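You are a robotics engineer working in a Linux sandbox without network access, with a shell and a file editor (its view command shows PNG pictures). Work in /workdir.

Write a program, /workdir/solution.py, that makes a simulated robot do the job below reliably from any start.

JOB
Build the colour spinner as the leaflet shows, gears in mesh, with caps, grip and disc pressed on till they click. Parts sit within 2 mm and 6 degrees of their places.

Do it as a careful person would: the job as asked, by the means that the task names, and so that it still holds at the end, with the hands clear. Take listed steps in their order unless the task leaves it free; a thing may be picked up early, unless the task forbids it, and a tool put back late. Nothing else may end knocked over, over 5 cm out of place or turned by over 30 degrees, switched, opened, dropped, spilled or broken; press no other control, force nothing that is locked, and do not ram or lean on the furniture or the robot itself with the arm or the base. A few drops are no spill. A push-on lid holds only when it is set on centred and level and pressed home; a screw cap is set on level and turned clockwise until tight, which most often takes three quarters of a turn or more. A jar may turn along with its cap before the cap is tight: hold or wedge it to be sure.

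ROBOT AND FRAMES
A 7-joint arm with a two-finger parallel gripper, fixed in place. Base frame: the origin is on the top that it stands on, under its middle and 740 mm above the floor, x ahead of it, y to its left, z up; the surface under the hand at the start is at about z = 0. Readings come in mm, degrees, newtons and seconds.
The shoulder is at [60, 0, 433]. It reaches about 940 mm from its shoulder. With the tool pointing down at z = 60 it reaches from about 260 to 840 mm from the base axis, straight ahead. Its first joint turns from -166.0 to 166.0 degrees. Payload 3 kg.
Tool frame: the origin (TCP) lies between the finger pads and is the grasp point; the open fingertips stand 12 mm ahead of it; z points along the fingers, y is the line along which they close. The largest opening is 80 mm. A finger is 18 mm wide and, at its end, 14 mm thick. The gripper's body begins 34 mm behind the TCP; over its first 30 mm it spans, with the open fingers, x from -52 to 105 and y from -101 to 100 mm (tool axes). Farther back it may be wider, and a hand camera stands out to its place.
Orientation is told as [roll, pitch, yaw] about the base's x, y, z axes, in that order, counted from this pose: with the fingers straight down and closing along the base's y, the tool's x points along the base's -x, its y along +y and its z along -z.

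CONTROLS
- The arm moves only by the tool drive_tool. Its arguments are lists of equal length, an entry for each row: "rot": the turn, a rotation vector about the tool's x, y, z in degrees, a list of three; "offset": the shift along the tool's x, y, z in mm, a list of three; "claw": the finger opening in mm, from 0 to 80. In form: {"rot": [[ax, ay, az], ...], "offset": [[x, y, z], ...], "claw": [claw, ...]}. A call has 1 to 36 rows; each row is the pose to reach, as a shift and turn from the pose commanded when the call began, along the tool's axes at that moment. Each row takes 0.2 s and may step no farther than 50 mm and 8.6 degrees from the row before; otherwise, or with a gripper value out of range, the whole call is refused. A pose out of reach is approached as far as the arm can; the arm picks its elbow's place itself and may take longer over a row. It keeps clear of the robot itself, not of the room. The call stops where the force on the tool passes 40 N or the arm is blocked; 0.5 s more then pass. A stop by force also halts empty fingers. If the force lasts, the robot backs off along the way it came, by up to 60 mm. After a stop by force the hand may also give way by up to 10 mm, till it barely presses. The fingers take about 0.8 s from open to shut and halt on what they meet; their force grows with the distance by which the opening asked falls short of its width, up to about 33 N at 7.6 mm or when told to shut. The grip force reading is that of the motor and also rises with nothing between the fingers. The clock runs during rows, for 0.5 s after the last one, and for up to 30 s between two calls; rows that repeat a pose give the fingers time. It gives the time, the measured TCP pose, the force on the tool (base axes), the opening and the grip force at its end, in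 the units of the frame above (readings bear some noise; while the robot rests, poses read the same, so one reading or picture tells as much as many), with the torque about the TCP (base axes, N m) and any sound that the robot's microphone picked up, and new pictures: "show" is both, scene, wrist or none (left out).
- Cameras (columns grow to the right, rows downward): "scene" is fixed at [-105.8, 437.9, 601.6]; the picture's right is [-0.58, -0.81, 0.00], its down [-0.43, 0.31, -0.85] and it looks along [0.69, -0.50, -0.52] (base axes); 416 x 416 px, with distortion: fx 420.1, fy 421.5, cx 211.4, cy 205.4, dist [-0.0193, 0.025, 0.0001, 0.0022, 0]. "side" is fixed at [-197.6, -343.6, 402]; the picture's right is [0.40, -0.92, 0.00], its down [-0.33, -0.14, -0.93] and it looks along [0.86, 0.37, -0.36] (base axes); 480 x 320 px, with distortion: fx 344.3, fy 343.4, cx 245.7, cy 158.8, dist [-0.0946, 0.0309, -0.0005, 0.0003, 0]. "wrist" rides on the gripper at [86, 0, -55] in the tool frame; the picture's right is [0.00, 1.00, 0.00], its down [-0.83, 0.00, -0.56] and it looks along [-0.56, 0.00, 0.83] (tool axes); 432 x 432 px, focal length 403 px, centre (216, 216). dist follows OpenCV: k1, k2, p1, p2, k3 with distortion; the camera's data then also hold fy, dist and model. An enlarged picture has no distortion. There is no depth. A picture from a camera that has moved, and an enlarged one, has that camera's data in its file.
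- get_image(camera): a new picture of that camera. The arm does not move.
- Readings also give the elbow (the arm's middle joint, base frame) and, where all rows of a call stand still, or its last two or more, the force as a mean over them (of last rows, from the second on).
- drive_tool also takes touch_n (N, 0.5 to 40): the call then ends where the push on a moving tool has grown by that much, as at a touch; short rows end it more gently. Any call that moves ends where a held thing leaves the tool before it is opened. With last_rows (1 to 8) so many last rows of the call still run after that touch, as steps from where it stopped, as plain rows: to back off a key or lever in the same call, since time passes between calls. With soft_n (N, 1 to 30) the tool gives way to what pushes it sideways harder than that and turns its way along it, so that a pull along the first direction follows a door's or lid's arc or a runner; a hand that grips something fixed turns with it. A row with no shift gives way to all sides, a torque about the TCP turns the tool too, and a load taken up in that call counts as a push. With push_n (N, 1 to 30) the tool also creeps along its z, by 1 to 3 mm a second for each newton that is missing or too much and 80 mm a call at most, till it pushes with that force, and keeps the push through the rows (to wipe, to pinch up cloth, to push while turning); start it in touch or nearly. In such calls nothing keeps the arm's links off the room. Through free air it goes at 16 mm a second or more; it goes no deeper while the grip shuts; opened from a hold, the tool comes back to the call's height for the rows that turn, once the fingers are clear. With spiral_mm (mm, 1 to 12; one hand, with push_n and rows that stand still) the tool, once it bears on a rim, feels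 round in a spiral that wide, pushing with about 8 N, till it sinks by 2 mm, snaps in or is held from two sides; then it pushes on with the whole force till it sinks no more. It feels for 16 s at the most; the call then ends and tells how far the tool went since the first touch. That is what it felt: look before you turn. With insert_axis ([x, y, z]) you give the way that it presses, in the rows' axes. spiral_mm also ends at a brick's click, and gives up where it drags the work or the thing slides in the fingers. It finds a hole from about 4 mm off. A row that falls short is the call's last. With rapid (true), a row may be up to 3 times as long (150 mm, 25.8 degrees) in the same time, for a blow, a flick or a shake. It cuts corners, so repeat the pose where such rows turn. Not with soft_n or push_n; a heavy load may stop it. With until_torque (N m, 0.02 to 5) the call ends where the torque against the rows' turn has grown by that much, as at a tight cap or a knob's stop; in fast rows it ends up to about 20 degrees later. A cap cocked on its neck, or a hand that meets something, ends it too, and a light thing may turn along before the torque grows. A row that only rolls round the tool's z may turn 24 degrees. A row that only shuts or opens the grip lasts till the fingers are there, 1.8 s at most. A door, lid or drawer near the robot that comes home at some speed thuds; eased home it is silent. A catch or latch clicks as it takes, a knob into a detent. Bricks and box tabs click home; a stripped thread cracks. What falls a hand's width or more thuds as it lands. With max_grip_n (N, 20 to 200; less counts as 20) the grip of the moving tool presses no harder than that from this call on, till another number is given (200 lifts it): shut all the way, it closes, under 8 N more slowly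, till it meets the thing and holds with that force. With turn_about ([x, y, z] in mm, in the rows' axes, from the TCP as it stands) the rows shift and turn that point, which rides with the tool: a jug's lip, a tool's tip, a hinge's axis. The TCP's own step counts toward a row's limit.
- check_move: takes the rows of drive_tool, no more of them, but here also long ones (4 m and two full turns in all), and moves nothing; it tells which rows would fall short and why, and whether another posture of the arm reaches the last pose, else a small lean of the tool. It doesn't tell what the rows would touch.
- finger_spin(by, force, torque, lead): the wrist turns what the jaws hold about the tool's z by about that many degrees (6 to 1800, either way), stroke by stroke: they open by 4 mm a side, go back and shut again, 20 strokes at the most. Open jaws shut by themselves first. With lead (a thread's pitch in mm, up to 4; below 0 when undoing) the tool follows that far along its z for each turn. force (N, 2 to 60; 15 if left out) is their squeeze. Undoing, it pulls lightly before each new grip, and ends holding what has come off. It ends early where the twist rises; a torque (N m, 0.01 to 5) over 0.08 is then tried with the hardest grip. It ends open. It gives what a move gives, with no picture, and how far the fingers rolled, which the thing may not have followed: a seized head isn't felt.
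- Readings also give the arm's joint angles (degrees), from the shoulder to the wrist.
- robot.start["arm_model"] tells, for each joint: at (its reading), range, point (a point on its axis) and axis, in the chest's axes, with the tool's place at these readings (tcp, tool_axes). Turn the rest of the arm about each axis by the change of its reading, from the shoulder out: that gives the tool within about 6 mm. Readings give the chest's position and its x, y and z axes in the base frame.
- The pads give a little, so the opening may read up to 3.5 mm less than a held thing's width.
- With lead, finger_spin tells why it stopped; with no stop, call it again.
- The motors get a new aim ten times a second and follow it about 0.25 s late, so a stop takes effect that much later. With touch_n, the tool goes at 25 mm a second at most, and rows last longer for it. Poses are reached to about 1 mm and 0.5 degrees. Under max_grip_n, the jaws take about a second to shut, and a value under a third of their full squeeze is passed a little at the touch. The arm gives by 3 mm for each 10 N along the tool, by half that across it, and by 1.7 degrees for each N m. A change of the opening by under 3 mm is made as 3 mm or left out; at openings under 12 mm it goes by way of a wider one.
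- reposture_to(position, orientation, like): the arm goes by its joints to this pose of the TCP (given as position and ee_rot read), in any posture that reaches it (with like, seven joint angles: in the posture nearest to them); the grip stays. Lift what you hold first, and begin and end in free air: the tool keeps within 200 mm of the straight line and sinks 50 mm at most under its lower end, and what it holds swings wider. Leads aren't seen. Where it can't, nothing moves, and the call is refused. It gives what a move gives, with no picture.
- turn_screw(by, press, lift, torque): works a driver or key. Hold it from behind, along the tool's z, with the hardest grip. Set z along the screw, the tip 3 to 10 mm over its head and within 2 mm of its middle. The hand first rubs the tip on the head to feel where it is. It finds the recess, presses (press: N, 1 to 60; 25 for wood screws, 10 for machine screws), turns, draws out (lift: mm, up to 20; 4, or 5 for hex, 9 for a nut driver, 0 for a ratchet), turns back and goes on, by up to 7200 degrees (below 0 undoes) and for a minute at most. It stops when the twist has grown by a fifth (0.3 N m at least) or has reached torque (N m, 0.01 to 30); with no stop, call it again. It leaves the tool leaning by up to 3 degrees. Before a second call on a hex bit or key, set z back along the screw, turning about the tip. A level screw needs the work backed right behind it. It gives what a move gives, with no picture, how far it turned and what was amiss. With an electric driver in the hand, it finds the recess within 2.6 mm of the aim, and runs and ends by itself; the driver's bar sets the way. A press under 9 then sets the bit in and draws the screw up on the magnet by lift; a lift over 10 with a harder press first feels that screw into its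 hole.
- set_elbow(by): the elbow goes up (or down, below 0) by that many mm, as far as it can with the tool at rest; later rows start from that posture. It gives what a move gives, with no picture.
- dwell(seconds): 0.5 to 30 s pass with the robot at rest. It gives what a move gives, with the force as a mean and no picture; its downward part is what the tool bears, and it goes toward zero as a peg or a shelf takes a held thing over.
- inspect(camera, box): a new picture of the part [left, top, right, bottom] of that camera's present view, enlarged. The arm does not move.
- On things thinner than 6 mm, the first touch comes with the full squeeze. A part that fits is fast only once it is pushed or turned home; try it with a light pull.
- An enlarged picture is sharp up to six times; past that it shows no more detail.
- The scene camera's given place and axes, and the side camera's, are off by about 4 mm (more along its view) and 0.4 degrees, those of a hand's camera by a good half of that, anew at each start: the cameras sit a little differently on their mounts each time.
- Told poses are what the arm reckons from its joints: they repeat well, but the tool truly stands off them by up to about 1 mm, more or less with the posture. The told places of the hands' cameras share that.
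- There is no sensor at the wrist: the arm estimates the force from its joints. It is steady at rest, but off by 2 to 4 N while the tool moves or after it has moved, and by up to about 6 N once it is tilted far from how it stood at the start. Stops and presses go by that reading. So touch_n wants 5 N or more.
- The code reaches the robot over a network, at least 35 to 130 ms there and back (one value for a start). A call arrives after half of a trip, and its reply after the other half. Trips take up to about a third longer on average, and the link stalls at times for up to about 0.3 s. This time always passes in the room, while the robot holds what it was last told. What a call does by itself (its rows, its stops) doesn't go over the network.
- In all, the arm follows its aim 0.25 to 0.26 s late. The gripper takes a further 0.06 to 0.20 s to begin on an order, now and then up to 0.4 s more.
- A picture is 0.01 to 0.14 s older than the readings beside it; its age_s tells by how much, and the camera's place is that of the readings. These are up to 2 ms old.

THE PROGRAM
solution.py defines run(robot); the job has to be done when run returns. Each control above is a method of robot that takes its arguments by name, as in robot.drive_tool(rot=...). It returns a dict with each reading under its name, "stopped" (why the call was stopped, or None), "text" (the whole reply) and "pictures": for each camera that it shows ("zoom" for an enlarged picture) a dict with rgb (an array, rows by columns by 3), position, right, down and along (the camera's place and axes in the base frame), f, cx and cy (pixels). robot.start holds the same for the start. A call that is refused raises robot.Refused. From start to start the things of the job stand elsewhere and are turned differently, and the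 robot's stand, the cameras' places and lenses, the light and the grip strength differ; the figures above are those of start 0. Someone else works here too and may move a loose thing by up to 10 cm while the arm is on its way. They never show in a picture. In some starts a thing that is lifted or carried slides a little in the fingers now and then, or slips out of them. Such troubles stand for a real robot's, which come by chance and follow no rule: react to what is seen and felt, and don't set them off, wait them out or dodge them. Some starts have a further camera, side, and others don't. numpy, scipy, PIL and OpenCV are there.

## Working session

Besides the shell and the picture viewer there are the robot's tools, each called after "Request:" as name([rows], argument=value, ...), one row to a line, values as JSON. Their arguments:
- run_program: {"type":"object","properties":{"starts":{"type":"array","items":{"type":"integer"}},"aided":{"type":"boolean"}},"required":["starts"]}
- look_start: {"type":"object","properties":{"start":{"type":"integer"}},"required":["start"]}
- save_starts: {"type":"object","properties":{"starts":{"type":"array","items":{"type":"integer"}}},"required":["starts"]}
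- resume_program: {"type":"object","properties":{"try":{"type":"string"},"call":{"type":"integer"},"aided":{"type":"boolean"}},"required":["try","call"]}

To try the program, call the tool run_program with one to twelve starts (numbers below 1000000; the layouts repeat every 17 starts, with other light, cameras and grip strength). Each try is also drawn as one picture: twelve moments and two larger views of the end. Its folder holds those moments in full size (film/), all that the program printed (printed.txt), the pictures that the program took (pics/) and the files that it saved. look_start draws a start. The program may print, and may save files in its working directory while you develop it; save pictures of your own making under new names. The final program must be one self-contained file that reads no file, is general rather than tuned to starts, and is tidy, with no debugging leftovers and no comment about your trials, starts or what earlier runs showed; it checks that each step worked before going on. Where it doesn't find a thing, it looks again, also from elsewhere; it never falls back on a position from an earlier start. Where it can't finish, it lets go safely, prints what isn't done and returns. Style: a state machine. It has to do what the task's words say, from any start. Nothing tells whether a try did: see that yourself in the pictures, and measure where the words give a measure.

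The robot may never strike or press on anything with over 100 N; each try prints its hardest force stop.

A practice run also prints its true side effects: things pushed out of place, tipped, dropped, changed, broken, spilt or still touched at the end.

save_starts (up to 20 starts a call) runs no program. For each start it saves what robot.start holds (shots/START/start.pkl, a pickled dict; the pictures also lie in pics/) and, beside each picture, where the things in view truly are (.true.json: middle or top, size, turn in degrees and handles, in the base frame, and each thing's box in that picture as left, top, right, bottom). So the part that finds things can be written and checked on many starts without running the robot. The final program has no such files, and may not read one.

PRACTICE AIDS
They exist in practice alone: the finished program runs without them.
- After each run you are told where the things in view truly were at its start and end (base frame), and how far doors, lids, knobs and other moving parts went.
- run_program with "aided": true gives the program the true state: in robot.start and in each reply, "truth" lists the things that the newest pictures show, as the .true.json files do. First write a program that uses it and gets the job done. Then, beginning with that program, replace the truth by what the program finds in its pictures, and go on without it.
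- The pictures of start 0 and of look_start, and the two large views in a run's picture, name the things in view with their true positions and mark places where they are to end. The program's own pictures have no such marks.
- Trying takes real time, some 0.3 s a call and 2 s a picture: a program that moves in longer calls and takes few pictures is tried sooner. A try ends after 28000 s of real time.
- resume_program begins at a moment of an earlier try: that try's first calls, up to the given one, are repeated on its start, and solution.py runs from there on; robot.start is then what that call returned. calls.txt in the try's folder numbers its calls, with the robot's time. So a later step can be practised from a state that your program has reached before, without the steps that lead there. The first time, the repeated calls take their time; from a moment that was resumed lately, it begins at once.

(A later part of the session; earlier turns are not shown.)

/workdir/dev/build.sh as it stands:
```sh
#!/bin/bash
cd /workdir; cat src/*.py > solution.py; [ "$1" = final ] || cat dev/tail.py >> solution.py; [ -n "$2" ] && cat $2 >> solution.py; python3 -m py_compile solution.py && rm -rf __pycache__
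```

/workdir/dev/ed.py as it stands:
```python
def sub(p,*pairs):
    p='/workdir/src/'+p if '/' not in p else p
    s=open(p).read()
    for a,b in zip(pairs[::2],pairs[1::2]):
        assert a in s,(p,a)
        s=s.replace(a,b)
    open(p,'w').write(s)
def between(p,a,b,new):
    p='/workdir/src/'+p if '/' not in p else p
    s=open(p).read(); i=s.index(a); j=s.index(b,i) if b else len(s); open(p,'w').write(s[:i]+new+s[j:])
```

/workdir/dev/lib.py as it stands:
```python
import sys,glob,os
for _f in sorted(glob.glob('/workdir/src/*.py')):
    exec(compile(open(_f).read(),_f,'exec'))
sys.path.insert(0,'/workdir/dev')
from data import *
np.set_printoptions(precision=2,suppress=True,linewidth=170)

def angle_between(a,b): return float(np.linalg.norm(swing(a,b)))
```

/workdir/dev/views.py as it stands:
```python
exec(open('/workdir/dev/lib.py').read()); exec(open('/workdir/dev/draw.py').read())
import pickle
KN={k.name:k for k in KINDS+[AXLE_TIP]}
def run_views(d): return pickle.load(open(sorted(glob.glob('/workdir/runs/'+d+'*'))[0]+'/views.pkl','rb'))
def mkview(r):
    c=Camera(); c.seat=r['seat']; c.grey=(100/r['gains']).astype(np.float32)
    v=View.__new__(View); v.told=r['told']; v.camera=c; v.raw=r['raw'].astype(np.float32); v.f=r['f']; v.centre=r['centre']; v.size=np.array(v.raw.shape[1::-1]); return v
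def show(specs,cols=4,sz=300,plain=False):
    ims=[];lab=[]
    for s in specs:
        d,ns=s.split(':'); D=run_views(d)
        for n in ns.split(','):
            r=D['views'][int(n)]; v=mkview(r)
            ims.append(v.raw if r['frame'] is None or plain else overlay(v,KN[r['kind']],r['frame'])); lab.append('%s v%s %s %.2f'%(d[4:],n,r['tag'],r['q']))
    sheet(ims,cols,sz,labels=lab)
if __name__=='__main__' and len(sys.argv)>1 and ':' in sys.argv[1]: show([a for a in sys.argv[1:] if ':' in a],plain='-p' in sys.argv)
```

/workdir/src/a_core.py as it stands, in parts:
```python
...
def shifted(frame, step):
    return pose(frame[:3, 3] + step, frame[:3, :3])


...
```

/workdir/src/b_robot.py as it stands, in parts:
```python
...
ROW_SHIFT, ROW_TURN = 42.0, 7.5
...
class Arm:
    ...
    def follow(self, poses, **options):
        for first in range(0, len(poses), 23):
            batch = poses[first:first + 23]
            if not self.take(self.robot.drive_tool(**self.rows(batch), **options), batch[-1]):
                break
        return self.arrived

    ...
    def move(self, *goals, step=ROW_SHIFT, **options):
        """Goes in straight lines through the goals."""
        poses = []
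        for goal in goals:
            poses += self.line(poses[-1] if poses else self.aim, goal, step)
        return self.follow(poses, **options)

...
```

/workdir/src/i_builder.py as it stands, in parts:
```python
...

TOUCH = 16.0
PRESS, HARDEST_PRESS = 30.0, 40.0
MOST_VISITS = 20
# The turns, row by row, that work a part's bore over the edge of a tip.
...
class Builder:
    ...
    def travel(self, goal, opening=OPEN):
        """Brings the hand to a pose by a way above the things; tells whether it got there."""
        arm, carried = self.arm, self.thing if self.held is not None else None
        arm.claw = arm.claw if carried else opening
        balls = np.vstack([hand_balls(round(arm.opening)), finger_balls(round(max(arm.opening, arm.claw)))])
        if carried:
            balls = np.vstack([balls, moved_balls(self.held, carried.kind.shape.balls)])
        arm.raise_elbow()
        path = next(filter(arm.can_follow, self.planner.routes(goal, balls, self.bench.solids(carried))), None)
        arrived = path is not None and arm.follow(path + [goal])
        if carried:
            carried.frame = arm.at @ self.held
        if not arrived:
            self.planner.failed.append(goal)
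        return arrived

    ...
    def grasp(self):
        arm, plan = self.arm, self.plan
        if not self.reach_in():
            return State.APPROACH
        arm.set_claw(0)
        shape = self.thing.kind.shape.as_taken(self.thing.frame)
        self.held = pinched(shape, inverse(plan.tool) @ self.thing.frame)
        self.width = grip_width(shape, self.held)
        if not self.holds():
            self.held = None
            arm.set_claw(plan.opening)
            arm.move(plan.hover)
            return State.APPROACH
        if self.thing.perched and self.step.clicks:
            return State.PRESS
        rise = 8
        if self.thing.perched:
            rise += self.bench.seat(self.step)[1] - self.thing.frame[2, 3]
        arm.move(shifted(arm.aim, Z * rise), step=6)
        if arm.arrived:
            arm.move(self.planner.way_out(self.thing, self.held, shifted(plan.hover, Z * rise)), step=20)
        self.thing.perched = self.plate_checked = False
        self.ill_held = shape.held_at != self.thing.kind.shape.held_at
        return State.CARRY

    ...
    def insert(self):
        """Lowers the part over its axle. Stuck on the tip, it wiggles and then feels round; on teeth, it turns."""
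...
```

Request:
run_program(starts=[200,201,202,203,204,205,206,207,208,209,210,211])

```text
start 200: the program ran to its end; ended at 632 s after 478 calls; force stops 0; side effects: none; picture: runs/052_start200/film.png
truly, at the start (base frame, mm): gear plate middle [495.0, -60.0, 46.0], turned -180.0 degrees; tall pinion middle [634.0, -142.0, 26.0], turned -138.0 degrees; short spacer middle [751.0, 36.0, 17.0], turned 87.0 degrees; medium spacer middle [300.0, 35.0, 22.0], turned -180.0 degrees; long spacer middle [699.0, 79.0, 27.0], turned 100.0 degrees; double gear middle [787.0, -24.0, 22.0], turned 18.0 degrees; double gear middle [235.0, -70.0, 22.0], turned -180.0 degrees; crank gear middle [333.0, -27.0, 25.0], turned -19.0 degrees; axle cap middle [715.0, 9.0, 19.0], turned -103.0 degrees; axle cap middle [368.0, -83.0, 19.0], turned -95.0 degrees; axle cap middle [230.0, 9.0, 19.0], turned -33.0 degrees; crank grip middle [364.0, -139.0, 7.0], turned -78.0 degrees; colour disc middle [605.0, 38.0, 18.0], turned -180.0 degrees; gear project board middle [495.0, -20.0, 10.0], turned -180.0 degrees
truly, at the end (base frame, mm): gear plate middle [495.0, -60.0, 46.0], turned 180.0 degrees; tall pinion middle [547.0, -60.0, 48.0], turned -137.0 degrees; short spacer middle [513.0, -60.0, 27.0], turned 104.0 degrees; medium spacer middle [478.0, -59.0, 32.0], turned -108.0 degrees; long spacer middle [444.0, -60.0, 37.0], turned 172.0 degrees; double gear middle [513.0, -60.0, 42.0], turned 27.0 degrees; double gear middle [478.0, -60.0, 52.0], turned -176.0 degrees; crank gear middle [444.0, -59.0, 65.0], turned 180.0 degrees; axle cap middle [478.0, -60.0, 68.0], turned -72.0 degrees; axle cap middle [513.0, -60.0, 58.0], turned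 -95.0 degrees; axle cap middle [444.0, -59.0, 78.0], turned -20.0 degrees; crank grip middle [426.0, -59.0, 75.0], turned -75.0 degrees; colour disc middle [547.0, -60.0, 72.0], turned -180.0 degrees; gear project board middle [495.0, -20.0, 10.0], turned -180.0 degrees; colour spinner leaflet middle [526.0, -307.0, 133.0], turned -179.0 degrees
The colour spinner is built.

start 201: the program ran to its end; ended at 555 s after 484 calls; force stops 0; side effects: gear spacer on the floor; picture: runs/052_start201/film.png
truly, at the start (base frame, mm): gear plate middle [308.0, -393.0, 46.0], turned 135.0 degrees; tall pinion middle [338.0, -600.0, 11.0], turned 106.0 degrees; short spacer middle [612.0, -463.0, 5.0], turned 113.0 degrees; medium spacer middle [203.0, -237.0, 22.0], turned 55.0 degrees; long spacer middle [518.0, -388.0, 15.0], turned 101.0 degrees; double gear middle [471.0, -560.0, 22.0], turned 61.0 degrees; double gear middle [117.0, -216.0, 22.0], turned 135.0 degrees; crank gear middle [87.0, -323.0, 13.0], turned 54.0 degrees; axle cap middle [575.0, -423.0, 7.0], turned -98.0 degrees; axle cap middle [233.0, -272.0, 19.0], turned -62.0 degrees; axle cap middle [173.0, -175.0, 19.0], turned -117.0 degrees; crank grip middle [374.0, -279.0, 20.0], turned -152.0 degrees; colour disc middle [455.0, -401.0, 18.0], turned 135.0 degrees; colour spinner leaflet middle [143.0, -612.0, 133.0], turned 134.0 degrees; gear project board middle [336.0, -364.0, 10.0], turned 135.0 degrees
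truly, at the end (base frame, mm): gear plate middle [308.0, -393.0, 46.0], turned 135.0 degrees; tall pinion middle [344.0, -429.0, 48.0], turned 104.0 degrees; short spacer middle [266.0, -129.0, -735.0], turned 142.0 degrees; medium spacer middle [203.0, -237.0, 22.0], turned 55.0 degrees; long spacer middle [518.0, -388.0, 15.0], turned 101.0 degrees; double gear middle [471.0, -560.0, 22.0], turned 61.0 degrees; double gear middle [117.0, -216.0, 22.0], turned 135.0 degrees; crank gear middle [87.0, -323.0, 13.0], turned 54.0 degrees; axle cap middle [575.0, -423.0, 7.0], turned -98.0 degrees; axle cap middle [233.0, -272.0, 19.0], turned -62.0 degrees; axle cap middle [173.0, -175.0, 19.0], turned -117.0 degrees; crank grip middle [372.0, -279.0, 20.0], turned 169.0 degrees; colour disc middle [455.0, -401.0, 18.0], turned 135.0 degrees; orange t-shirt middle [-204.0, -274.0, 32.0], its own corners (two of the hem, then the upper outer ends) [[-152.0, -215.0, 1.0], [-196.0, -272.0, 1.0], [-309.0, -239.0, 1.0], [-111.0, -289.0, 1.0]], the middle of its top edge [-279.0, -317.0, 5.0], 20% lying open; colour spinner leaflet middle [143.0, -612.0, 133.0], turned 134.0 degrees; gear project board middle [336.0, -364.0, 10.0], turned 135.0 degrees
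Not done: short spacer on axle B; blue gear on axle B; medium spacer on axle C; yellow gear on axle C; long spacer on axle D; crank gear on axle D; axle cap on axle B; axle cap on axle C; axle cap on axle D; crank grip on the crank gear; colour disc on the tall pinion

start 202: the program ran to its end; ended at 566 s after 446 calls; force stops 1, the hardest at 40 N; side effects: none; picture: runs/052_start202/film.png
truly, at the start (base frame, mm): gear plate middle [308.0, -392.0, 46.0], turned 135.0 degrees; tall pinion middle [390.0, -486.0, 38.0], turned 170.0 degrees; short spacer middle [567.0, -401.0, 5.0], turned 110.0 degrees; medium spacer middle [175.0, -291.0, 22.0], turned 120.0 degrees; long spacer middle [614.0, -487.0, 15.0], turned 124.0 degrees; double gear middle [489.0, -554.0, 22.0], turned 56.0 degrees; double gear middle [117.0, -216.0, 22.0], turned 135.0 degrees; crank gear middle [100.0, -313.0, 13.0], turned -129.0 degrees; axle cap middle [530.0, -508.0, 19.0], turned -76.0 degrees; axle cap middle [334.0, -287.0, 19.0], turned 66.0 degrees; axle cap middle [180.0, -117.0, 19.0], turned -102.0 degrees; crank grip middle [181.0, -368.0, 12.0], turned -94.0 degrees; colour disc middle [455.0, -401.0, 18.0], turned 135.0 degrees; gear project board middle [336.0, -364.0, 10.0], turned 135.0 degrees
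truly, at the end (base frame, mm): gear plate middle [307.0, -392.0, 46.0], turned 135.0 degrees; tall pinion middle [344.0, -429.0, 48.0], turned 106.0 degrees; short spacer middle [320.0, -405.0, 27.0], turned 176.0 degrees; medium spacer middle [295.0, -380.0, 32.0], turned -157.0 degrees; long spacer middle [271.0, -356.0, 37.0], turned -164.0 degrees; double gear middle [320.0, -405.0, 42.0], turned 119.0 degrees; double gear middle [296.0, -380.0, 52.0], turned 139.0 degrees; crank gear middle [271.0, -356.0, 65.0], turned 136.0 degrees; axle cap middle [295.0, -380.0, 68.0], turned -56.0 degrees; axle cap middle [320.0, -405.0, 58.0], turned 90.0 degrees; axle cap middle [271.0, -356.0, 78.0], turned -132.0 degrees; crank grip middle [258.0, -344.0, 75.0], turned -2.0 degrees; colour disc middle [344.0, -429.0, 72.0], turned 135.0 degrees; gear project board middle [336.0, -364.0, 10.0], turned 135.0 degrees; colour spinner leaflet middle [49.0, -490.0, 133.0], turned 129.0 degrees
The colour spinner is built.

start 203: the program ran to its end; ended at 832 s after 616 calls; force stops 0; side effects: none; picture: runs/052_start203/film.png
truly, at the start (base frame, mm): gear plate middle [392.0, 308.0, 46.0], turned -135.0 degrees; tall pinion middle [286.0, 365.0, 38.0], turned 141.0 degrees; short spacer middle [454.0, 532.0, 17.0], turned -118.0 degrees; medium spacer middle [319.0, 122.0, 10.0], turned -69.0 degrees; long spacer middle [499.0, 442.0, 27.0], turned 131.0 degrees; double gear middle [547.0, 515.0, 22.0], turned 50.0 degrees; double gear middle [216.0, 117.0, 22.0], turned -135.0 degrees; crank gear middle [291.0, 62.0, 13.0], turned 55.0 degrees; axle cap middle [433.0, 584.0, 7.0], turned 58.0 degrees; axle cap middle [447.0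, 186.0, 7.0], turned 86.0 degrees; axle cap middle [65.0, 225.0, 7.0], turned -129.0 degrees; crank grip middle [532.0, 340.0, 8.0], turned 35.0 degrees; colour disc middle [401.0, 455.0, 18.0], turned -135.0 degrees; colour spinner leaflet middle [543.0, 52.0, 133.0], turned -139.0 degrees; gear project board middle [364.0, 336.0, 10.0], turned -135.0 degrees
truly, at the end (base frame, mm): gear plate middle [393.0, 308.0, 46.0], turned -135.0 degrees; tall pinion middle [429.0, 345.0, 48.0], turned 149.0 degrees; short spacer middle [405.0, 320.0, 27.0], turned -119.0 degrees; medium spacer middle [380.0, 296.0, 32.0], turned 22.0 degrees; long spacer middle [356.0, 271.0, 37.0], turned -156.0 degrees; double gear middle [405.0, 320.0, 42.0], turned 60.0 degrees; double gear middle [381.0, 296.0, 52.0], turned -108.0 degrees; crank gear middle [356.0, 272.0, 65.0], turned -132.0 degrees; axle cap middle [380.0, 296.0, 68.0], turned 75.0 degrees; axle cap middle [405.0, 320.0, 58.0], turned 105.0 degrees; axle cap middle [356.0, 271.0, 78.0], turned -112.0 degrees; crank grip middle [344.0, 258.0, 75.0], turned 54.0 degrees; colour disc middle [429.0, 345.0, 72.0], turned -134.0 degrees; gear project board middle [364.0, 336.0, 10.0], turned -135.0 degrees; colour spinner leaflet middle [543.0, 52.0, 133.0], turned -139.0 degrees
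The colour spinner is built.

start 204: the program ran to its end; ended at 615 s after 481 calls; force stops 0; side effects: none; picture: runs/052_start204/film.png
truly, at the start (base frame, mm): gear plate middle [495.0, -60.0, 46.0], turned -180.0 degrees; tall pinion middle [465.0, -159.0, 26.0], turned 90.0 degrees; short spacer middle [780.0, 120.0, 5.0], turned 114.0 degrees; medium spacer middle [286.0, 20.0, 22.0], turned -90.0 degrees; long spacer middle [654.0, -10.0, 27.0], turned -87.0 degrees; double gear middle [787.0, -46.0, 22.0], turned 115.0 degrees; double gear middle [235.0, -70.0, 22.0], turned -180.0 degrees; crank gear middle [335.0, -70.0, 25.0], turned -180.0 degrees; axle cap middle [673.0, 107.0, 7.0], turned 12.0 degrees; axle cap middle [489.0, 65.0, 19.0], turned -26.0 degrees; axle cap middle [215.0, -129.0, 7.0], turned -85.0 degrees; crank grip middle [439.0, 59.0, 20.0], turned -178.0 degrees; colour disc middle [605.0, 38.0, 18.0], turned -180.0 degrees; gear project board middle [495.0, -20.0, 10.0], turned -180.0 degrees
truly, at the end (base frame, mm): gear plate middle [495.0, -60.0, 46.0], turned -180.0 degrees; tall pinion middle [547.0, -60.0, 48.0], turned 90.0 degrees; short spacer middle [512.0, -60.0, 27.0], turned -180.0 degrees; medium spacer middle [478.0, -60.0, 32.0], turned -26.0 degrees; long spacer middle [444.0, -60.0, 37.0], turned -26.0 degrees; double gear middle [513.0, -60.0, 42.0], turned 113.0 degrees; double gear middle [478.0, -60.0, 52.0], turned 178.0 degrees; crank gear middle [444.0, -60.0, 65.0], turned 180.0 degrees; axle cap middle [478.0, -60.0, 68.0], turned 29.0 degrees; axle cap middle [512.0, -60.0, 58.0], turned -1.0 degrees; axle cap middle [443.0, -60.0, 78.0], turned -58.0 degrees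; crank grip middle [426.0, -60.0, 75.0], turned 21.0 degrees; colour disc middle [547.0, -60.0, 72.0], turned -179.0 degrees; gear project board middle [495.0, -20.0, 10.0], turned -180.0 degrees; colour spinner leaflet middle [411.0, -306.0, 133.0], turned 176.0 degrees
The colour spinner is built.

start 205: the program ran to its end; ended at 615 s after 465 calls; force stops 0; side effects: none; picture: runs/052_start205/film.png
truly, at the start (base frame, mm): gear plate middle [308.0, -393.0, 46.0], turned 135.0 degrees; tall pinion middle [327.0, -580.0, 11.0], turned -55.0 degrees; short spacer middle [617.0, -460.0, 5.0], turned -30.0 degrees; medium spacer middle [205.0, -188.0, 22.0], turned -157.0 degrees; long spacer middle [542.0, -463.0, 27.0], turned -125.0 degrees; double gear middle [494.0, -535.0, 22.0], turned 32.0 degrees; double gear middle [117.0, -216.0, 22.0], turned 135.0 degrees; crank gear middle [187.0, -286.0, 25.0], turned 135.0 degrees; axle cap middle [583.0, -425.0, 7.0], turned -48.0 degrees; axle cap middle [214.0, -478.0, 7.0], turned -174.0 degrees; axle cap middle [210.0, -101.0, 19.0], turned 178.0 degrees; crank grip middle [329.0, -523.0, 8.0], turned 15.0 degrees; colour disc middle [455.0, -401.0, 18.0], turned 135.0 degrees; colour spinner leaflet middle [28.0, -511.0, 133.0], turned 129.0 degrees; gear project board middle [336.0, -364.0, 10.0], turned 135.0 degrees
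truly, at the end (base frame, mm): gear plate middle [308.0, -393.0, 46.0], turned 135.0 degrees; tall pinion middle [344.0, -430.0, 48.0], turned -102.0 degrees; medium spacer middle [295.0, -381.0, 32.0], turned -176.0 degrees; long spacer middle [271.0, -356.0, 37.0], turned -53.0 degrees; double gear middle [320.0, -405.0, 42.0], turned 86.0 degrees; double gear middle [296.0, -381.0, 52.0], turned 137.0 degrees; crank gear middle [271.0, -356.0, 65.0], turned 137.0 degrees; axle cap middle [295.0, -381.0, 68.0], turned -30.0 degrees; axle cap middle [320.0, -405.0, 58.0], turned -127.0 degrees; axle cap middle [271.0, -356.0, 78.0], turned 165.0 degrees; crank grip middle [257.0, -344.0, 75.0], turned -5.0 degrees; colour disc middle [344.0, -430.0, 72.0], turned 135.0 degrees; gear project board middle [336.0, -364.0, 10.0], turned 135.0 degrees; colour spinner leaflet middle [28.0, -511.0, 133.0], turned 129.0 degrees
The colour spinner is built.

start 206: the program ran to its end; ended at 608 s after 461 calls; force stops 0; side effects: none; picture: runs/052_start206/film.png
truly, at the start (base frame, mm): gear plate middle [392.0, 308.0, 46.0], turned -135.0 degrees; tall pinion middle [494.0, 378.0, 38.0], turned -132.0 degrees; short spacer middle [453.0, 544.0, 17.0], turned 32.0 degrees; medium spacer middle [213.0, 196.0, 22.0], turned -68.0 degrees; long spacer middle [472.0, 627.0, 15.0], turned 14.0 degrees; double gear middle [528.0, 475.0, 22.0], turned 56.0 degrees; double gear middle [216.0, 117.0, 22.0], turned -135.0 degrees; crank gear middle [287.0, 82.0, 19.0], turned -147.0 degrees; axle cap middle [435.0, 592.0, 7.0], turned 40.0 degrees; axle cap middle [337.0, 428.0, 19.0], turned -171.0 degrees; axle cap middle [139.0, 226.0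, 19.0], turned 140.0 degrees; crank grip middle [307.0, 239.0, 19.0], turned -32.0 degrees; colour disc middle [401.0, 455.0, 18.0], turned -135.0 degrees; colour spinner leaflet middle [571.0, 74.0, 133.0], turned -132.0 degrees; gear project board middle [364.0, 336.0, 10.0], turned -135.0 degrees
truly, at the end (base frame, mm): gear plate middle [393.0, 308.0, 46.0], turned -135.0 degrees; tall pinion middle [429.0, 345.0, 48.0], turned -155.0 degrees; short spacer middle [405.0, 320.0, 27.0], turned 98.0 degrees; long spacer middle [356.0, 271.0, 37.0], turned 87.0 degrees; double gear middle [405.0, 320.0, 42.0], turned 86.0 degrees; double gear middle [381.0, 296.0, 52.0], turned -125.0 degrees; crank gear middle [357.0, 271.0, 65.0], turned -136.0 degrees; axle cap middle [356.0, 271.0, 78.0], turned 83.0 degrees; axle cap middle [405.0, 320.0, 58.0], turned -146.0 degrees; axle cap middle [381.0, 296.0, 68.0], turned 138.0 degrees; crank grip middle [344.0, 259.0, 75.0], turned 31.0 degrees; colour disc middle [429.0, 345.0, 72.0], turned -135.0 degrees; gear project board middle [364.0, 336.0, 10.0], turned -135.0 degrees; colour spinner leaflet middle [571.0, 74.0, 133.0], turned -132.0 degrees
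The colour spinner is built.

start 207: the program ran to its end; ended at 621 s after 460 calls; force stops 0; side effects: none; picture: runs/052_start207/film.png
truly, at the start (base frame, mm): gear plate middle [343.0, -357.0, 46.0], turned 135.0 degrees; tall pinion middle [409.0, -265.0, 38.0], turned 50.0 degrees; short spacer middle [607.0, -439.0, 17.0], turned -96.0 degrees; medium spacer middle [194.0, -227.0, 22.0], turned 90.0 degrees; long spacer middle [509.0, -472.0, 27.0], turned 61.0 degrees; double gear middle [545.0, -561.0, 22.0], turned -173.0 degrees; double gear middle [152.0, -180.0, 22.0], turned 135.0 degrees; crank gear middle [106.0, -252.0, 13.0], turned 109.0 degrees; axle cap middle [660.0, -436.0, 7.0], turned -21.0 degrees; axle cap middle [186.0, -365.0, 7.0], turned -43.0 degrees; axle cap middle [262.0, -24.0, 7.0], turned 170.0 degrees; crank grip middle [259.0, -289.0, 20.0], turned -99.0 degrees; colour disc middle [490.0, -366.0, 18.0], turned 135.0 degrees; colour spinner leaflet middle [216.0, -604.0, 133.0], turned 135.0 degrees; mug middle [-269.0, -460.0, 48.0], turned -175.0 degrees; orange t-shirt middle [-169.0, -239.0, 32.0], its own corners (two of the hem, then the upper outer ends) [[-116.0, -179.0, 1.0], [-161.0, -236.0, 1.0], [-273.0, -204.0, 1.0], [-76.0, -254.0, 1.0]], the middle of its top edge [-244.0, -282.0, 5.0], 20% lying open
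truly, at the end (base frame, mm): gear plate middle [343.0, -357.0, 46.0], turned 135.0 degrees; tall pinion middle [380.0, -394.0, 48.0], turned 60.0 degrees; short spacer middle [355.0, -369.0, 27.0], turned -30.0 degrees; medium spacer middle [331.0, -345.0, 32.0], turned 149.0 degrees; long spacer middle [307.0, -321.0, 37.0], turned 134.0 degrees; double gear middle [355.0, -369.0, 42.0], turned -179.0 degrees; double gear middle [331.0, -345.0, 52.0], turned 131.0 degrees; crank gear middle [307.0, -321.0, 65.0], turned 138.0 degrees; axle cap middle [331.0, -345.0, 68.0], turned -3.0 degrees; axle cap middle [355.0, -369.0, 58.0], turned -19.0 degrees; axle cap middle [306.0, -321.0, 78.0], turned 170.0 degrees; crank grip middle [293.0, -309.0, 75.0], turned 124.0 degrees; colour disc middle [380.0, -394.0, 72.0], turned 135.0 degrees; gear project board middle [371.0, -329.0, 10.0], turned 135.0 degrees; colour spinner leaflet middle [216.0, -604.0, 133.0], turned 135.0 degrees
The colour spinner is built.

start 208: the program ran to its end; ended at 745 s after 526 calls; force stops 1, the hardest at 44 N; side effects: none; picture: runs/052_start208/film.png
truly, at the start (base frame, mm): gear plate middle [390.0, 308.0, 46.0], turned -135.0 degrees; tall pinion middle [307.0, 368.0, 38.0], turned 89.0 degrees; short spacer middle [479.0, 442.0, 17.0], turned 138.0 degrees; medium spacer middle [217.0, 193.0, 22.0], turned -38.0 degrees; long spacer middle [458.0, 549.0, 27.0], turned -92.0 degrees; double gear middle [542.0, 497.0, 22.0], turned -107.0 degrees; double gear middle [212.0, 118.0, 22.0], turned -135.0 degrees; crank gear middle [287.0, 144.0, 25.0], turned 36.0 degrees; axle cap middle [492.0, 567.0, 19.0], turned 69.0 degrees; axle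 cap middle [513.0, 401.0, 19.0], turned 50.0 degrees; axle cap middle [101.0, 231.0, 7.0], turned -135.0 degrees; crank grip middle [544.0, 309.0, 8.0], turned 162.0 degrees; colour disc middle [399.0, 455.0, 18.0], turned -135.0 degrees; gear project board middle [362.0, 336.0, 10.0], turned -135.0 degrees
truly, at the end (base frame, mm): gear plate middle [391.0, 308.0, 46.0], turned -135.0 degrees; tall pinion middle [427.0, 344.0, 48.0], turned 105.0 degrees; short spacer middle [403.0, 320.0, 27.0], turned -175.0 degrees; medium spacer middle [378.0, 296.0, 32.0], turned -44.0 degrees; long spacer middle [354.0, 272.0, 37.0], turned -32.0 degrees; double gear middle [403.0, 320.0, 42.0], turned -87.0 degrees; double gear middle [379.0, 296.0, 52.0], turned -108.0 degrees; crank gear middle [354.0, 272.0, 65.0], turned -135.0 degrees; axle cap middle [378.0, 296.0, 68.0], turned 68.0 degrees; axle cap middle [403.0, 320.0, 58.0], turned 44.0 degrees; axle cap middle [354.0, 272.0, 78.0], turned 20.0 degrees; crank grip middle [341.0, 259.0, 75.0], turned 65.0 degrees; colour disc middle [427.0, 344.0, 72.0], turned -135.0 degrees; gear project board middle [362.0, 336.0, 10.0], turned -135.0 degrees; colour spinner leaflet middle [599.0, 108.0, 133.0], turned -138.0 degrees
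The colour spinner is built.

start 209: the program ran to its end; ended at 599 s after 467 calls; force stops 0; side effects: none; picture: runs/052_start209/film.png
truly, at the start (base frame, mm): gear plate middle [495.0, -60.0, 46.0], turned -180.0 degrees; tall pinion middle [646.0, -142.0, 26.0], turned 55.0 degrees; short spacer middle [740.0, 115.0, 5.0], turned -105.0 degrees; medium spacer middle [270.0, 0.0, 22.0], turned -52.0 degrees; long spacer middle [695.0, 105.0, 15.0], turned 75.0 degrees; double gear middle [729.0, -10.0, 22.0], turned 157.0 degrees; double gear middle [235.0, -70.0, 22.0], turned -180.0 degrees; crank gear middle [326.0, -113.0, 25.0], turned 130.0 degrees; axle cap middle [660.0, 41.0, 19.0], turned -165.0 degrees; axle cap middle [553.0, 55.0, 19.0], turned 30.0 degrees; axle cap middle [212.0, 65.0, 19.0], turned 92.0 degrees; crank grip middle [385.0, -9.0, 20.0], turned 95.0 degrees; colour disc middle [605.0, 38.0, 18.0], turned -180.0 degrees; gear project board middle [495.0, -20.0, 10.0], turned -180.0 degrees
truly, at the end (base frame, mm): gear plate middle [495.0, -59.0, 46.0], turned 180.0 degrees; tall pinion middle [546.0, -60.0, 48.0], turned 55.0 degrees; short spacer middle [512.0, -59.0, 27.0], turned -70.0 degrees; medium spacer middle [477.0, -59.0, 32.0], turned -12.0 degrees; long spacer middle [443.0, -59.0, 37.0], turned 146.0 degrees; double gear middle [512.0, -59.0, 42.0], turned 172.0 degrees; double gear middle [478.0, -59.0, 52.0], turned -177.0 degrees; crank gear middle [443.0, -59.0, 65.0], turned 180.0 degrees; axle cap middle [477.0, -59.0, 68.0], turned -166.0 degrees; axle cap middle [512.0, -60.0, 58.0], turned 23.0 degrees; axle cap middle [443.0, -59.0, 78.0], turned 92.0 degrees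; crank grip middle [425.0, -59.0, 75.0], turned 19.0 degrees; colour disc middle [546.0, -60.0, 72.0], turned 180.0 degrees; gear project board middle [495.0, -20.0, 10.0], turned -180.0 degrees; colour spinner leaflet middle [531.0, -337.0, 133.0], turned -172.0 degrees
The colour spinner is built.

start 210: the program ran to its end; ended at 543 s after 432 calls; force stops 0; side effects: none; picture: runs/052_start210/film.png
truly, at the start (base frame, mm): gear plate middle [495.0, -60.0, 46.0], turned -180.0 degrees; tall pinion middle [631.0, -100.0, 38.0], turned 59.0 degrees; short spacer middle [712.0, 118.0, 5.0], turned -158.0 degrees; medium spacer middle [308.0, -17.0, 22.0], turned -64.0 degrees; long spacer middle [668.0, 74.0, 27.0], turned 113.0 degrees; double gear middle [782.0, -45.0, 22.0], turned 138.0 degrees; double gear middle [235.0, -70.0, 22.0], turned -180.0 degrees; crank gear middle [288.0, -162.0, 13.0], turned 41.0 degrees; axle cap middle [657.0, 111.0, 7.0], turned -106.0 degrees; axle cap middle [380.0, 6.0, 19.0], turned 6.0 degrees; axle cap middle [249.0, 2.0, 19.0], turned 46.0 degrees; crank grip middle [466.0, 58.0, 20.0], turned -82.0 degrees; colour disc middle [605.0, 38.0, 18.0], turned -180.0 degrees; gear project board middle [495.0, -20.0, 10.0], turned -180.0 degrees
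truly, at the end (base frame, mm): gear plate middle [495.0, -60.0, 46.0], turned -180.0 degrees; tall pinion middle [547.0, -60.0, 48.0], turned 59.0 degrees; medium spacer middle [478.0, -60.0, 32.0], turned 7.0 degrees; long spacer middle [444.0, -60.0, 37.0], turned -174.0 degrees; double gear middle [513.0, -60.0, 42.0], turned 171.0 degrees; double gear middle [478.0, -60.0, 52.0], turned -176.0 degrees; crank gear middle [444.0, -60.0, 65.0], turned 177.0 degrees; axle cap middle [478.0, -60.0, 68.0], turned -89.0 degrees; axle cap middle [513.0, -60.0, 58.0], turned 30.0 degrees; axle cap middle [444.0, -60.0, 78.0], turned 65.0 degrees; crank grip middle [426.0, -59.0, 75.0], turned -169.0 degrees; colour disc middle [547.0, -60.0, 72.0], turned -180.0 degrees; gear project board middle [495.0, -20.0, 10.0], turned -180.0 degrees; colour spinner leaflet middle [598.0, -343.0, 133.0], turned -178.0 degrees
The colour spinner is built.

start 211: the program ran to its end; ended at 582 s after 427 calls; force stops 0; side effects: none; picture: runs/052_start211/film.png
truly, at the start (base frame, mm): gear plate middle [428.0, 272.0, 46.0], turned -135.0 degrees; tall pinion middle [605.0, 312.0, 26.0], turned -168.0 degrees; short spacer middle [523.0, 579.0, 5.0], turned 145.0 degrees; medium spacer middle [251.0, 176.0, 22.0], turned 167.0 degrees; long spacer middle [481.0, 552.0, 15.0], turned 65.0 degrees; double gear middle [608.0, 508.0, 22.0], turned 172.0 degrees; double gear middle [251.0, 81.0, 22.0], turned -135.0 degrees; crank gear middle [346.0, 115.0, 25.0], turned -19.0 degrees; axle cap middle [532.0, 443.0, 19.0], turned -70.0 degrees; axle cap middle [420.0, 135.0, 7.0], turned 84.0 degrees; axle cap middle [198.0, 132.0, 19.0], turned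 -150.0 degrees; crank grip middle [247.0, 245.0, 20.0], turned 174.0 degrees; colour disc middle [436.0, 419.0, 18.0], turned -135.0 degrees; gear project board middle [400.0, 301.0, 10.0], turned -135.0 degrees
truly, at the end (base frame, mm): gear plate middle [428.0, 272.0, 46.0], turned -135.0 degrees; tall pinion middle [464.0, 309.0, 48.0], turned 147.0 degrees; short spacer middle [440.0, 284.0, 27.0], turned -131.0 degrees; medium spacer middle [415.0, 260.0, 32.0], turned 172.0 degrees; long spacer middle [391.0, 236.0, 37.0], turned 125.0 degrees; double gear middle [440.0, 284.0, 42.0], turned -160.0 degrees; double gear middle [415.0, 260.0, 52.0], turned -128.0 degrees; crank gear middle [391.0, 235.0, 65.0], turned -136.0 degrees; axle cap middle [415.0, 260.0, 68.0], turned -52.0 degrees; axle cap middle [440.0, 284.0, 58.0], turned 107.0 degrees; axle cap middle [391.0, 235.0, 78.0], turned -126.0 degrees; crank grip middle [378.0, 223.0, 75.0], turned 35.0 degrees; colour disc middle [464.0, 309.0, 72.0], turned -135.0 degrees; gear project board middle [400.0, 301.0, 10.0], turned -135.0 degrees; colour spinner leaflet middle [692.0, 127.0, 133.0], turned -145.0 degrees
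The colour spinner is built.
```

```bash
cd /workdir && python3 dev/an.py 52 -q | cut -c1-200; awk '/APPROACH.*short spacer/{p=1} p' runs/052_start201/log.txt | grep -v 'set_e' | cut -c1-200 | head -14; python3 dev/t_disc.py | grep 052 | cut -c1-110; cat dev/t_drops.py | head -30
```

```text
052_start200 #478 t632 cpu137 fku_...agcciv_a...::agcD:agcDagcD::KF
052_start205 #465 t615 cpu112 fku_agcD..aganLS_.....:::agccDa::KF
052_start201 #484 t555 cpu97 ku_agcDagcD.agcLS!F
052_start204 #481 t614 cpu133 fku_....a...agccD:::agcDaaaagcD::KF
052_start206 #461 t608 cpu109 ku_.......:agcD::agcDagcD::KF
052_start202 #446 t566 cpu106 fku_.aganLS_......::agcD:::KF
052_start207 #460 t621 cpu135 fku_.....aganLS_..:::agcDagcD::KF
052_start211 #427 t582 cpu121 ku_.......:::agcD::KF
052_start210 #432 t543 cpu111 ku_.a..agcciv_...:::aagcD::KF
052_start208 #526 t745 cpu201 fkuS_.......::aNaNaagccD:agcDagcD::KF
052_start209 #467 t599 cpu120 ku_.......::agcD:agccDagcDagccipv_:KF
052_start203 #616 t832 cpu241 fkuS_anLS_......agcciv.::agcDa:agcDagcD::KF
> APPROACH #127 t167 cpu36 short spacer on axle B
   plan grasp [ 611.8 -464.9   15.3] y-125 p-0 r0 c3 1.6s
   v22 loose short spacer q0.68 [-265.8 -163.6   -0.1] tilt0.1 spin-135.7  0.5s
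   plan grasp [ 612.  -463.6   15.2] y-125 p0 r0 c3 1.9s
> GRASP #132 t175 cpu40 
   #134 drive {'touch_n': 8} t181 [611.5, -463.5, 15.4] F [0.1, 0.9, 2.8] op 29.6 
> CARRY #137 t184 cpu40 
   plan fitting [ 320.3 -405.3   37.3] y-47 p-0 r0 c3 0.1s
   #139 drive {} t186 [483.7, -482.5, 96.5] F [0.3, 0.6, 1.0] op 0.0 stopped in row 5: the held thing left the tool; the commanded pose is now the measured one
   TRAVEL FAILED [ 321.9 -407.   122.3] y-47 p-0 r0 at [ 484.5 -482.9   96.6] y-97 p0 r-1 [-37.9, 47.5, -10.9, 101.8, 14.2, 32.6, 39.6]
> LOST #139 t186 cpu41 
> SEARCH #139 t186 cpu41 
   #141 drive {} t188 [472.4, -517.0, 255.7] F [1.4, -0.2, 0.1] op 79.8 heard: thud, thud
   v23 loose short spacer q0.58 [-119.9  -77.8   30.9] tilt90.1 spin-120.1  1.1s
052_start200    y -71 dz 6.7 first-plan [-0.9  0.3] last-mv-plan [-0.4  0.4] last-plan [-0.3 -0.1] mv [ 0.  -0
052_start202    y-115 dz 6.6 first-plan [ 0.1 -0. ] last-mv-plan [ 0.4 -1.3] last-plan [ 0.4 -1.4] mv [-0.  -0
052_start203    y -25 dz 4.7 first-plan [0.8 0. ] last-mv-plan [ 0.7 -0.5] last-plan [ 0.2 -0.8] mv [-0.4 -0.2
052_start204    y -70 dz 1.8 first-plan [1.1 0.7] last-mv-plan [1.  0.9] last-plan [1.3 1. ] mv [0.3 0.2] sigh
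052_start205    y-115 dz 2.2 first-plan [0.6 0.7] last-mv-plan [1.4 0.8] last-plan [1.1 0.9] mv [-0.3  0.1] si
052_start206    y -25 dz 2.7 first-plan [-0.4  0.6] last-mv-plan [-0.5  1.5] last-plan [-0.1  1.1] mv [ 0.4 -0
052_start207    y-115 dz 0.0 first-plan [ 0.2 -0.2] last-mv-plan [ 0.5 -0.1] last-plan [ 0.2 -0.2] mv [-0.2 -0
052_start208    y -26 dz 7.5 first-plan [0.5 0.3] last-mv-plan [ 1.  -0.5] last-plan [ 0.5 -0.2] mv [-0.5  0.4
052_start209    y -70 dz 6.2 first-plan [0.3 1.2] last-mv-plan [0.9 1.5] last-plan [0.9 1.2] mv [-0.1 -0.3] si
052_start210    y -69 dz 2.1 first-plan [-0.4  1.3] last-mv-plan [-0.1  0.8] last-plan [-0.3  1.3] mv [-0.2  0
052_start211    y -25 dz 1.5 first-plan [0.7 0.1] last-mv-plan [0.9 0.5] last-plan [1.1 0.3] mv [ 0.2 -0.2] si
exec(open('/workdir/dev/views.py').read().split("if __name")[0])
import re
for f in sorted(glob.glob('runs/0*/log.txt')):
    L=open(f).read().split('\n')
    try: D=pickle.load(open(f.replace('log.txt','views.pkl'),'rb')); P=D['plate']
    except Exception: continue
    if P is None or int(f[5:8])<20: continue
    if len(open(f.replace('log.txt','calls.txt')).read().split('\n'))>0 and not any('CALIBRATE' in l for l in L[:20]): continue
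    part=''; state=''
    for i,l in enumerate(L):
        m=re.match(r'> APPROACH.*cpu\d+ (.*) on ',l)
        if m: part=m.group(1)
        if l.startswith('> '): state=l.split()[1]
        if 'left the tool' in l:
            p=np.array(eval(re.search(r't\d+ (\[.*?\])',l).group(1))); q=apply(inverse(P),p)
            nxt=next((k for k in L[i:] if k.startswith('> APPROACH') or 'GIVE_UP' in k),'')
            j=L.index(nxt,i) if nxt else i
            fd=next((k for k in L[j:j+8] if 'loose '+part in k),None)
            r=np.array([float(x) for x in re.search(r'\[(.*?)\]',fd).group(1).split()]) if fd else None
            print(f[5:17],'%-14s %-6s'%(part,state),re.search(r'row \d+',l).group(0),'at',np.round(q),'found',None if r is None else np.round(r[:2]),'' if r is None else 'went %.0f'%gap(r,q))
```

View /workdir/runs/052_start201/film.png

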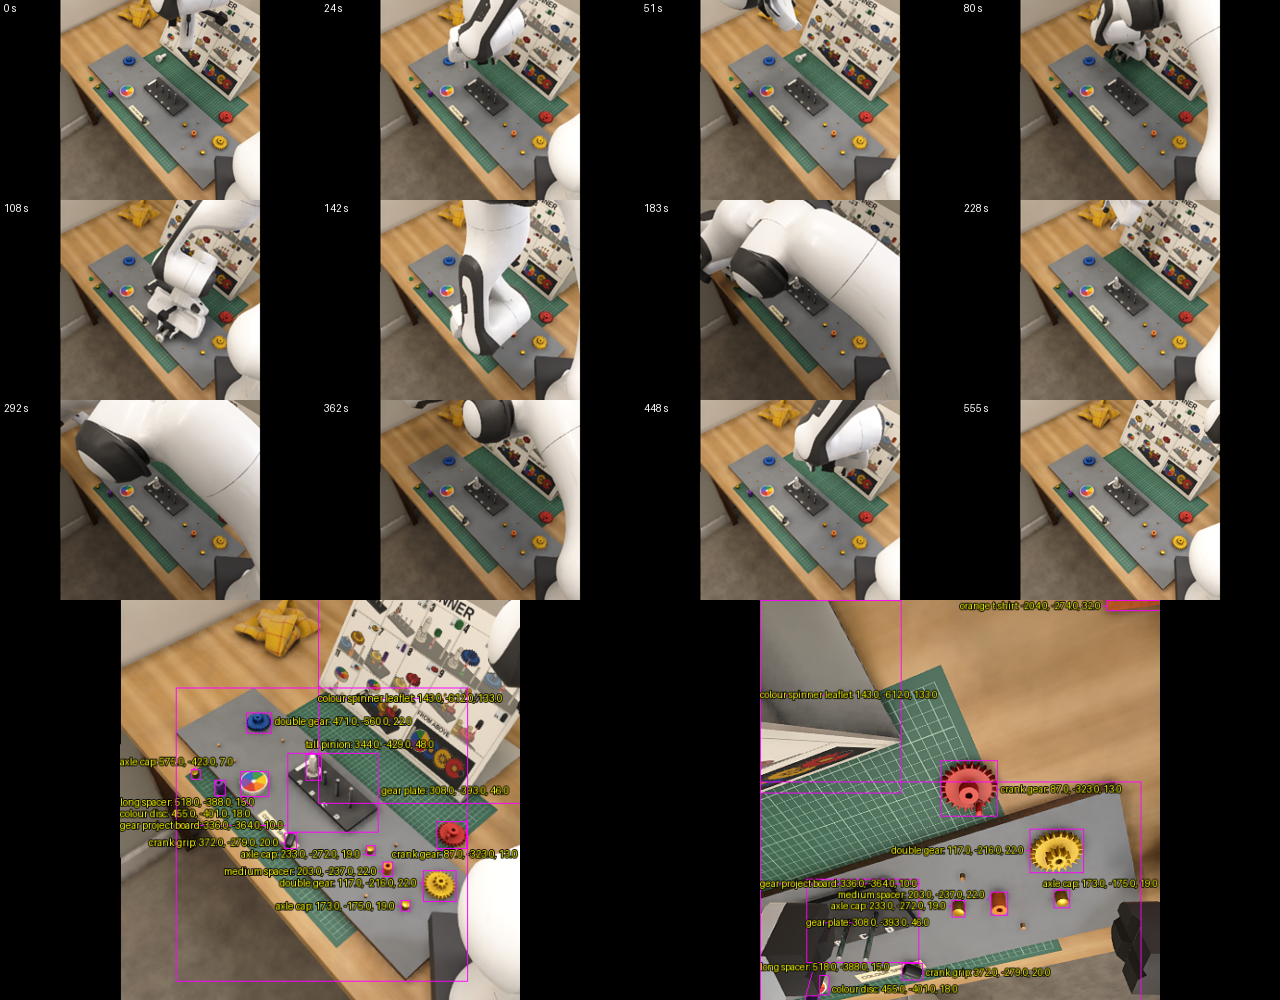

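```bash
cd /workdir && python3 dev/t_drops.py | cut -c1-140; awk '/APPROACH.*colour disc/{p=1} p' runs/052_start209/log.txt | grep -v 'set_e' | cut -c1-170 | sed -n '12,30p'; grep -n "passed its limit" runs/052_start208/log.txt | cut -c1-250
```

```text
022_start78/ yellow gear    CARRY  row 6 at [ 63.  47. 117.] found [124.  56.] went 61
023_start102 tall pinion    CARRY  row 5 at [-54.   3. 148.] found [-36. 101.] went 100
024_start104 long spacer    GRASP  row 3 at [-281. -170.   87.] found [-307. -185.] went 30
024_start104 axle cap       CARRY  row 4 at [-21.  -6. 120.] found [-36. -55.] went 51
029_start131 medium spacer  CARRY  row 8 at [  4.  -6. 138.] found [ 23. -11.] went 21
029_start135 crank grip     CARRY  row 9 at [ -95. -110.  115.] found [ 18. -28.] went 140
029_start138 long spacer    GRASP  row 3 at [-278. -179.   93.] found [-270. -204.] went 27
029_start139 axle cap       CARRY  row 5 at [ -5.  24. 116.] found [32. 71.] went 60
041_start146 short spacer   GRASP  row 3 at [-195. -116.   86.] found [-198. -116.] went 3
041_start146 blue gear      CARRY  row 3 at [-158.   25.  111.] found [-222.   21.] went 64
041_start146 yellow gear    CARRY  row 6 at [ 88.  53. 113.] found [122.  34.] went 38
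046_start170 medium spacer  CARRY  row 3 at [112. -69.  97.] found [185. -70.] went 73
048_start176 crank grip     GRASP  row 3 at [  -7. -143.   66.] found [114.  63.] went 239
049_start190 crank grip     CARRY  row 8 at [ 22. -70. 116.] found [ 38. -46.] went 29
049_start196 crank grip     CARRY  row 17 at [113. -98. 130.] found [188.  -8.] went 118
052_start201 short spacer   CARRY  row 5 at [-188.  -60.   95.] found None 
   plan fitting [546.2 -59.6  80.9] y-70 p-0 r-0 c0 0.0s
> INSERT #443 t573 cpu119 
   #447 drive {'touch_n': 16.0} t578 [547.4, -59.5, 87.5] F [-1.0, 1.3, 1.0] op 50.8 stopped in row 4: touch
   #448 drive {'touch_n': 16.0} t579 [547.6, -59.6, 87.6] F [-0.3, 0.2, 0.7] op 50.8 stopped in row 3: touch
   #449 drive {'push_n': 10} t582 [547.2, -59.7, 82.8] F [-5.1, -0.4, 8.9] op 50.8 
   #450 drive {'touch_n': 16.0} t584 [547.3, -59.8, 82.7] F [-6.7, -0.1, 13.9] op 50.8 
> PRESS #450 t584 cpu119 
   #451 drive {'push_n': 30.0} t586 [547.6, -60.0, 81.3] F [-12.0, -0.6, 28.6] op 50.8 heard: snap
> VERIFY #455 t590 cpu119 
   plate moved 0.31 0.13 0.11deg
   v83 upright colour disc q0.75 [-51.7  -0.   65.8] tilt0.5 spin178.9  0.2s
> NEXT_STEP #460 t593 cpu120 
> CHECK_CRANK #460 t593 cpu120 
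   v84 level crank grip q0.70 [69.5 -0.  63.2] tilt0.1 spin59.2  0.3s
> FINISH #465 t598 cpu120 
> END #467 t599 cpu120 
352:   #510 drive {'touch_n': 40.0} t733 [428.0, 344.0, 79.4] F [0.6, -1.2, -0.2] op 51.0 heard: snap | stopped in row 6: the force on the tool passed its limit at 44 N (the readings are from after the stop); the commanded pose is now the measured on
```

```bash
cd /workdir && cat > /tmp/e51.py <<'EOF'
import sys; sys.path.insert(0,'/workdir/dev')
from ed import *
sub('src/i_builder.py','''        arrived = path is not None and arm.follow(path + [goal])
''','''        arrived = path is not None and arm.move(*path, goal, step=CARRYING_STEP if carried else ROW_SHIFT)
''','''shifted(plan.hover, Z * rise)), step=20)''','''shifted(plan.hover, Z * rise)), step=CARRYING_STEP)''','''TOUCH = 16.0
''','''TOUCH = 16.0
CARRYING_STEP = ROW_SHIFT / 2
''')
EOF
python3 /tmp/e51.py; grep -n "count = int" src/b_robot.py; sed -n '/def travel/,/return arrived/p' src/i_builder.py
```

```text
170:        count = int(np.ceil(max(np.linalg.norm(shift) / step, np.linalg.norm(twist) / ROW_TURN, 1e-6)))
185:        count = int(np.ceil(max(length / ROW_SHIFT, (abs(change[3]) + np.linalg.norm(change[4:])) / ROW_TURN, 1e-6)))
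    def travel(self, goal, opening=OPEN):
        """Brings the hand to a pose by a way above the things; tells whether it got there."""
        arm, carried = self.arm, self.thing if self.held is not None else None
        arm.claw = arm.claw if carried else opening
        balls = np.vstack([hand_balls(round(arm.opening)), finger_balls(round(max(arm.opening, arm.claw)))])
        if carried:
            balls = np.vstack([balls, moved_balls(self.held, carried.kind.shape.balls)])
        arm.raise_elbow()
        path = next(filter(arm.can_follow, self.planner.routes(goal, balls, self.bench.solids(carried))), None)
        arrived = path is not None and arm.move(*path, goal, step=CARRYING_STEP if carried else ROW_SHIFT)
        if carried:
            carried.frame = arm.at @ self.held
        if not arrived:
            self.planner.failed.append(goal)
        return arrived
```

```bash
cd /workdir && dev/build.sh final && cp -r src /tmp/src_bak_053 && awk 'length>120' solution.py; wc -l solution.py; python3 - <<'EOF'
import ast,re,collections
src=open('/workdir/solution.py').read(); t=ast.parse(src)
names=collections.Counter(re.findall(r'[A-Za-z_]\w*',src))
defs=[n.name for n in ast.walk(t) if isinstance(n,(ast.FunctionDef,ast.ClassDef))]+[x.id for n in t.body if isinstance(n,ast.Assign) for tg in n.targets for x in ast.walk(tg) if isinstance(x,ast.Name)]
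print('used once:',[d for d in defs if names[d]==1 and not d.startswith('__') and d.upper() not in names])
print('dups:',[d for d,c in collections.Counter(n.name for n in t.body if isinstance(n,(ast.FunctionDef,ast.ClassDef))).items() if c>1])
EOF
grep -nE "open\(|pickle|truth|log\(|print\(|TODO|start [0-9]|trial" solution.py | grep -v np.log; python3 -m pyflakes solution.py 2>/dev/null | head
```

```text
2214 solution.py
used once: []
dups: []
501:    """A kind of part. Its colour is a hue and a least saturation of log(red / green), log(blue / green), or a word."""
2209:        print('Not done: ' + '; '.join(left) if left else 'The colour spinner is built.')
```

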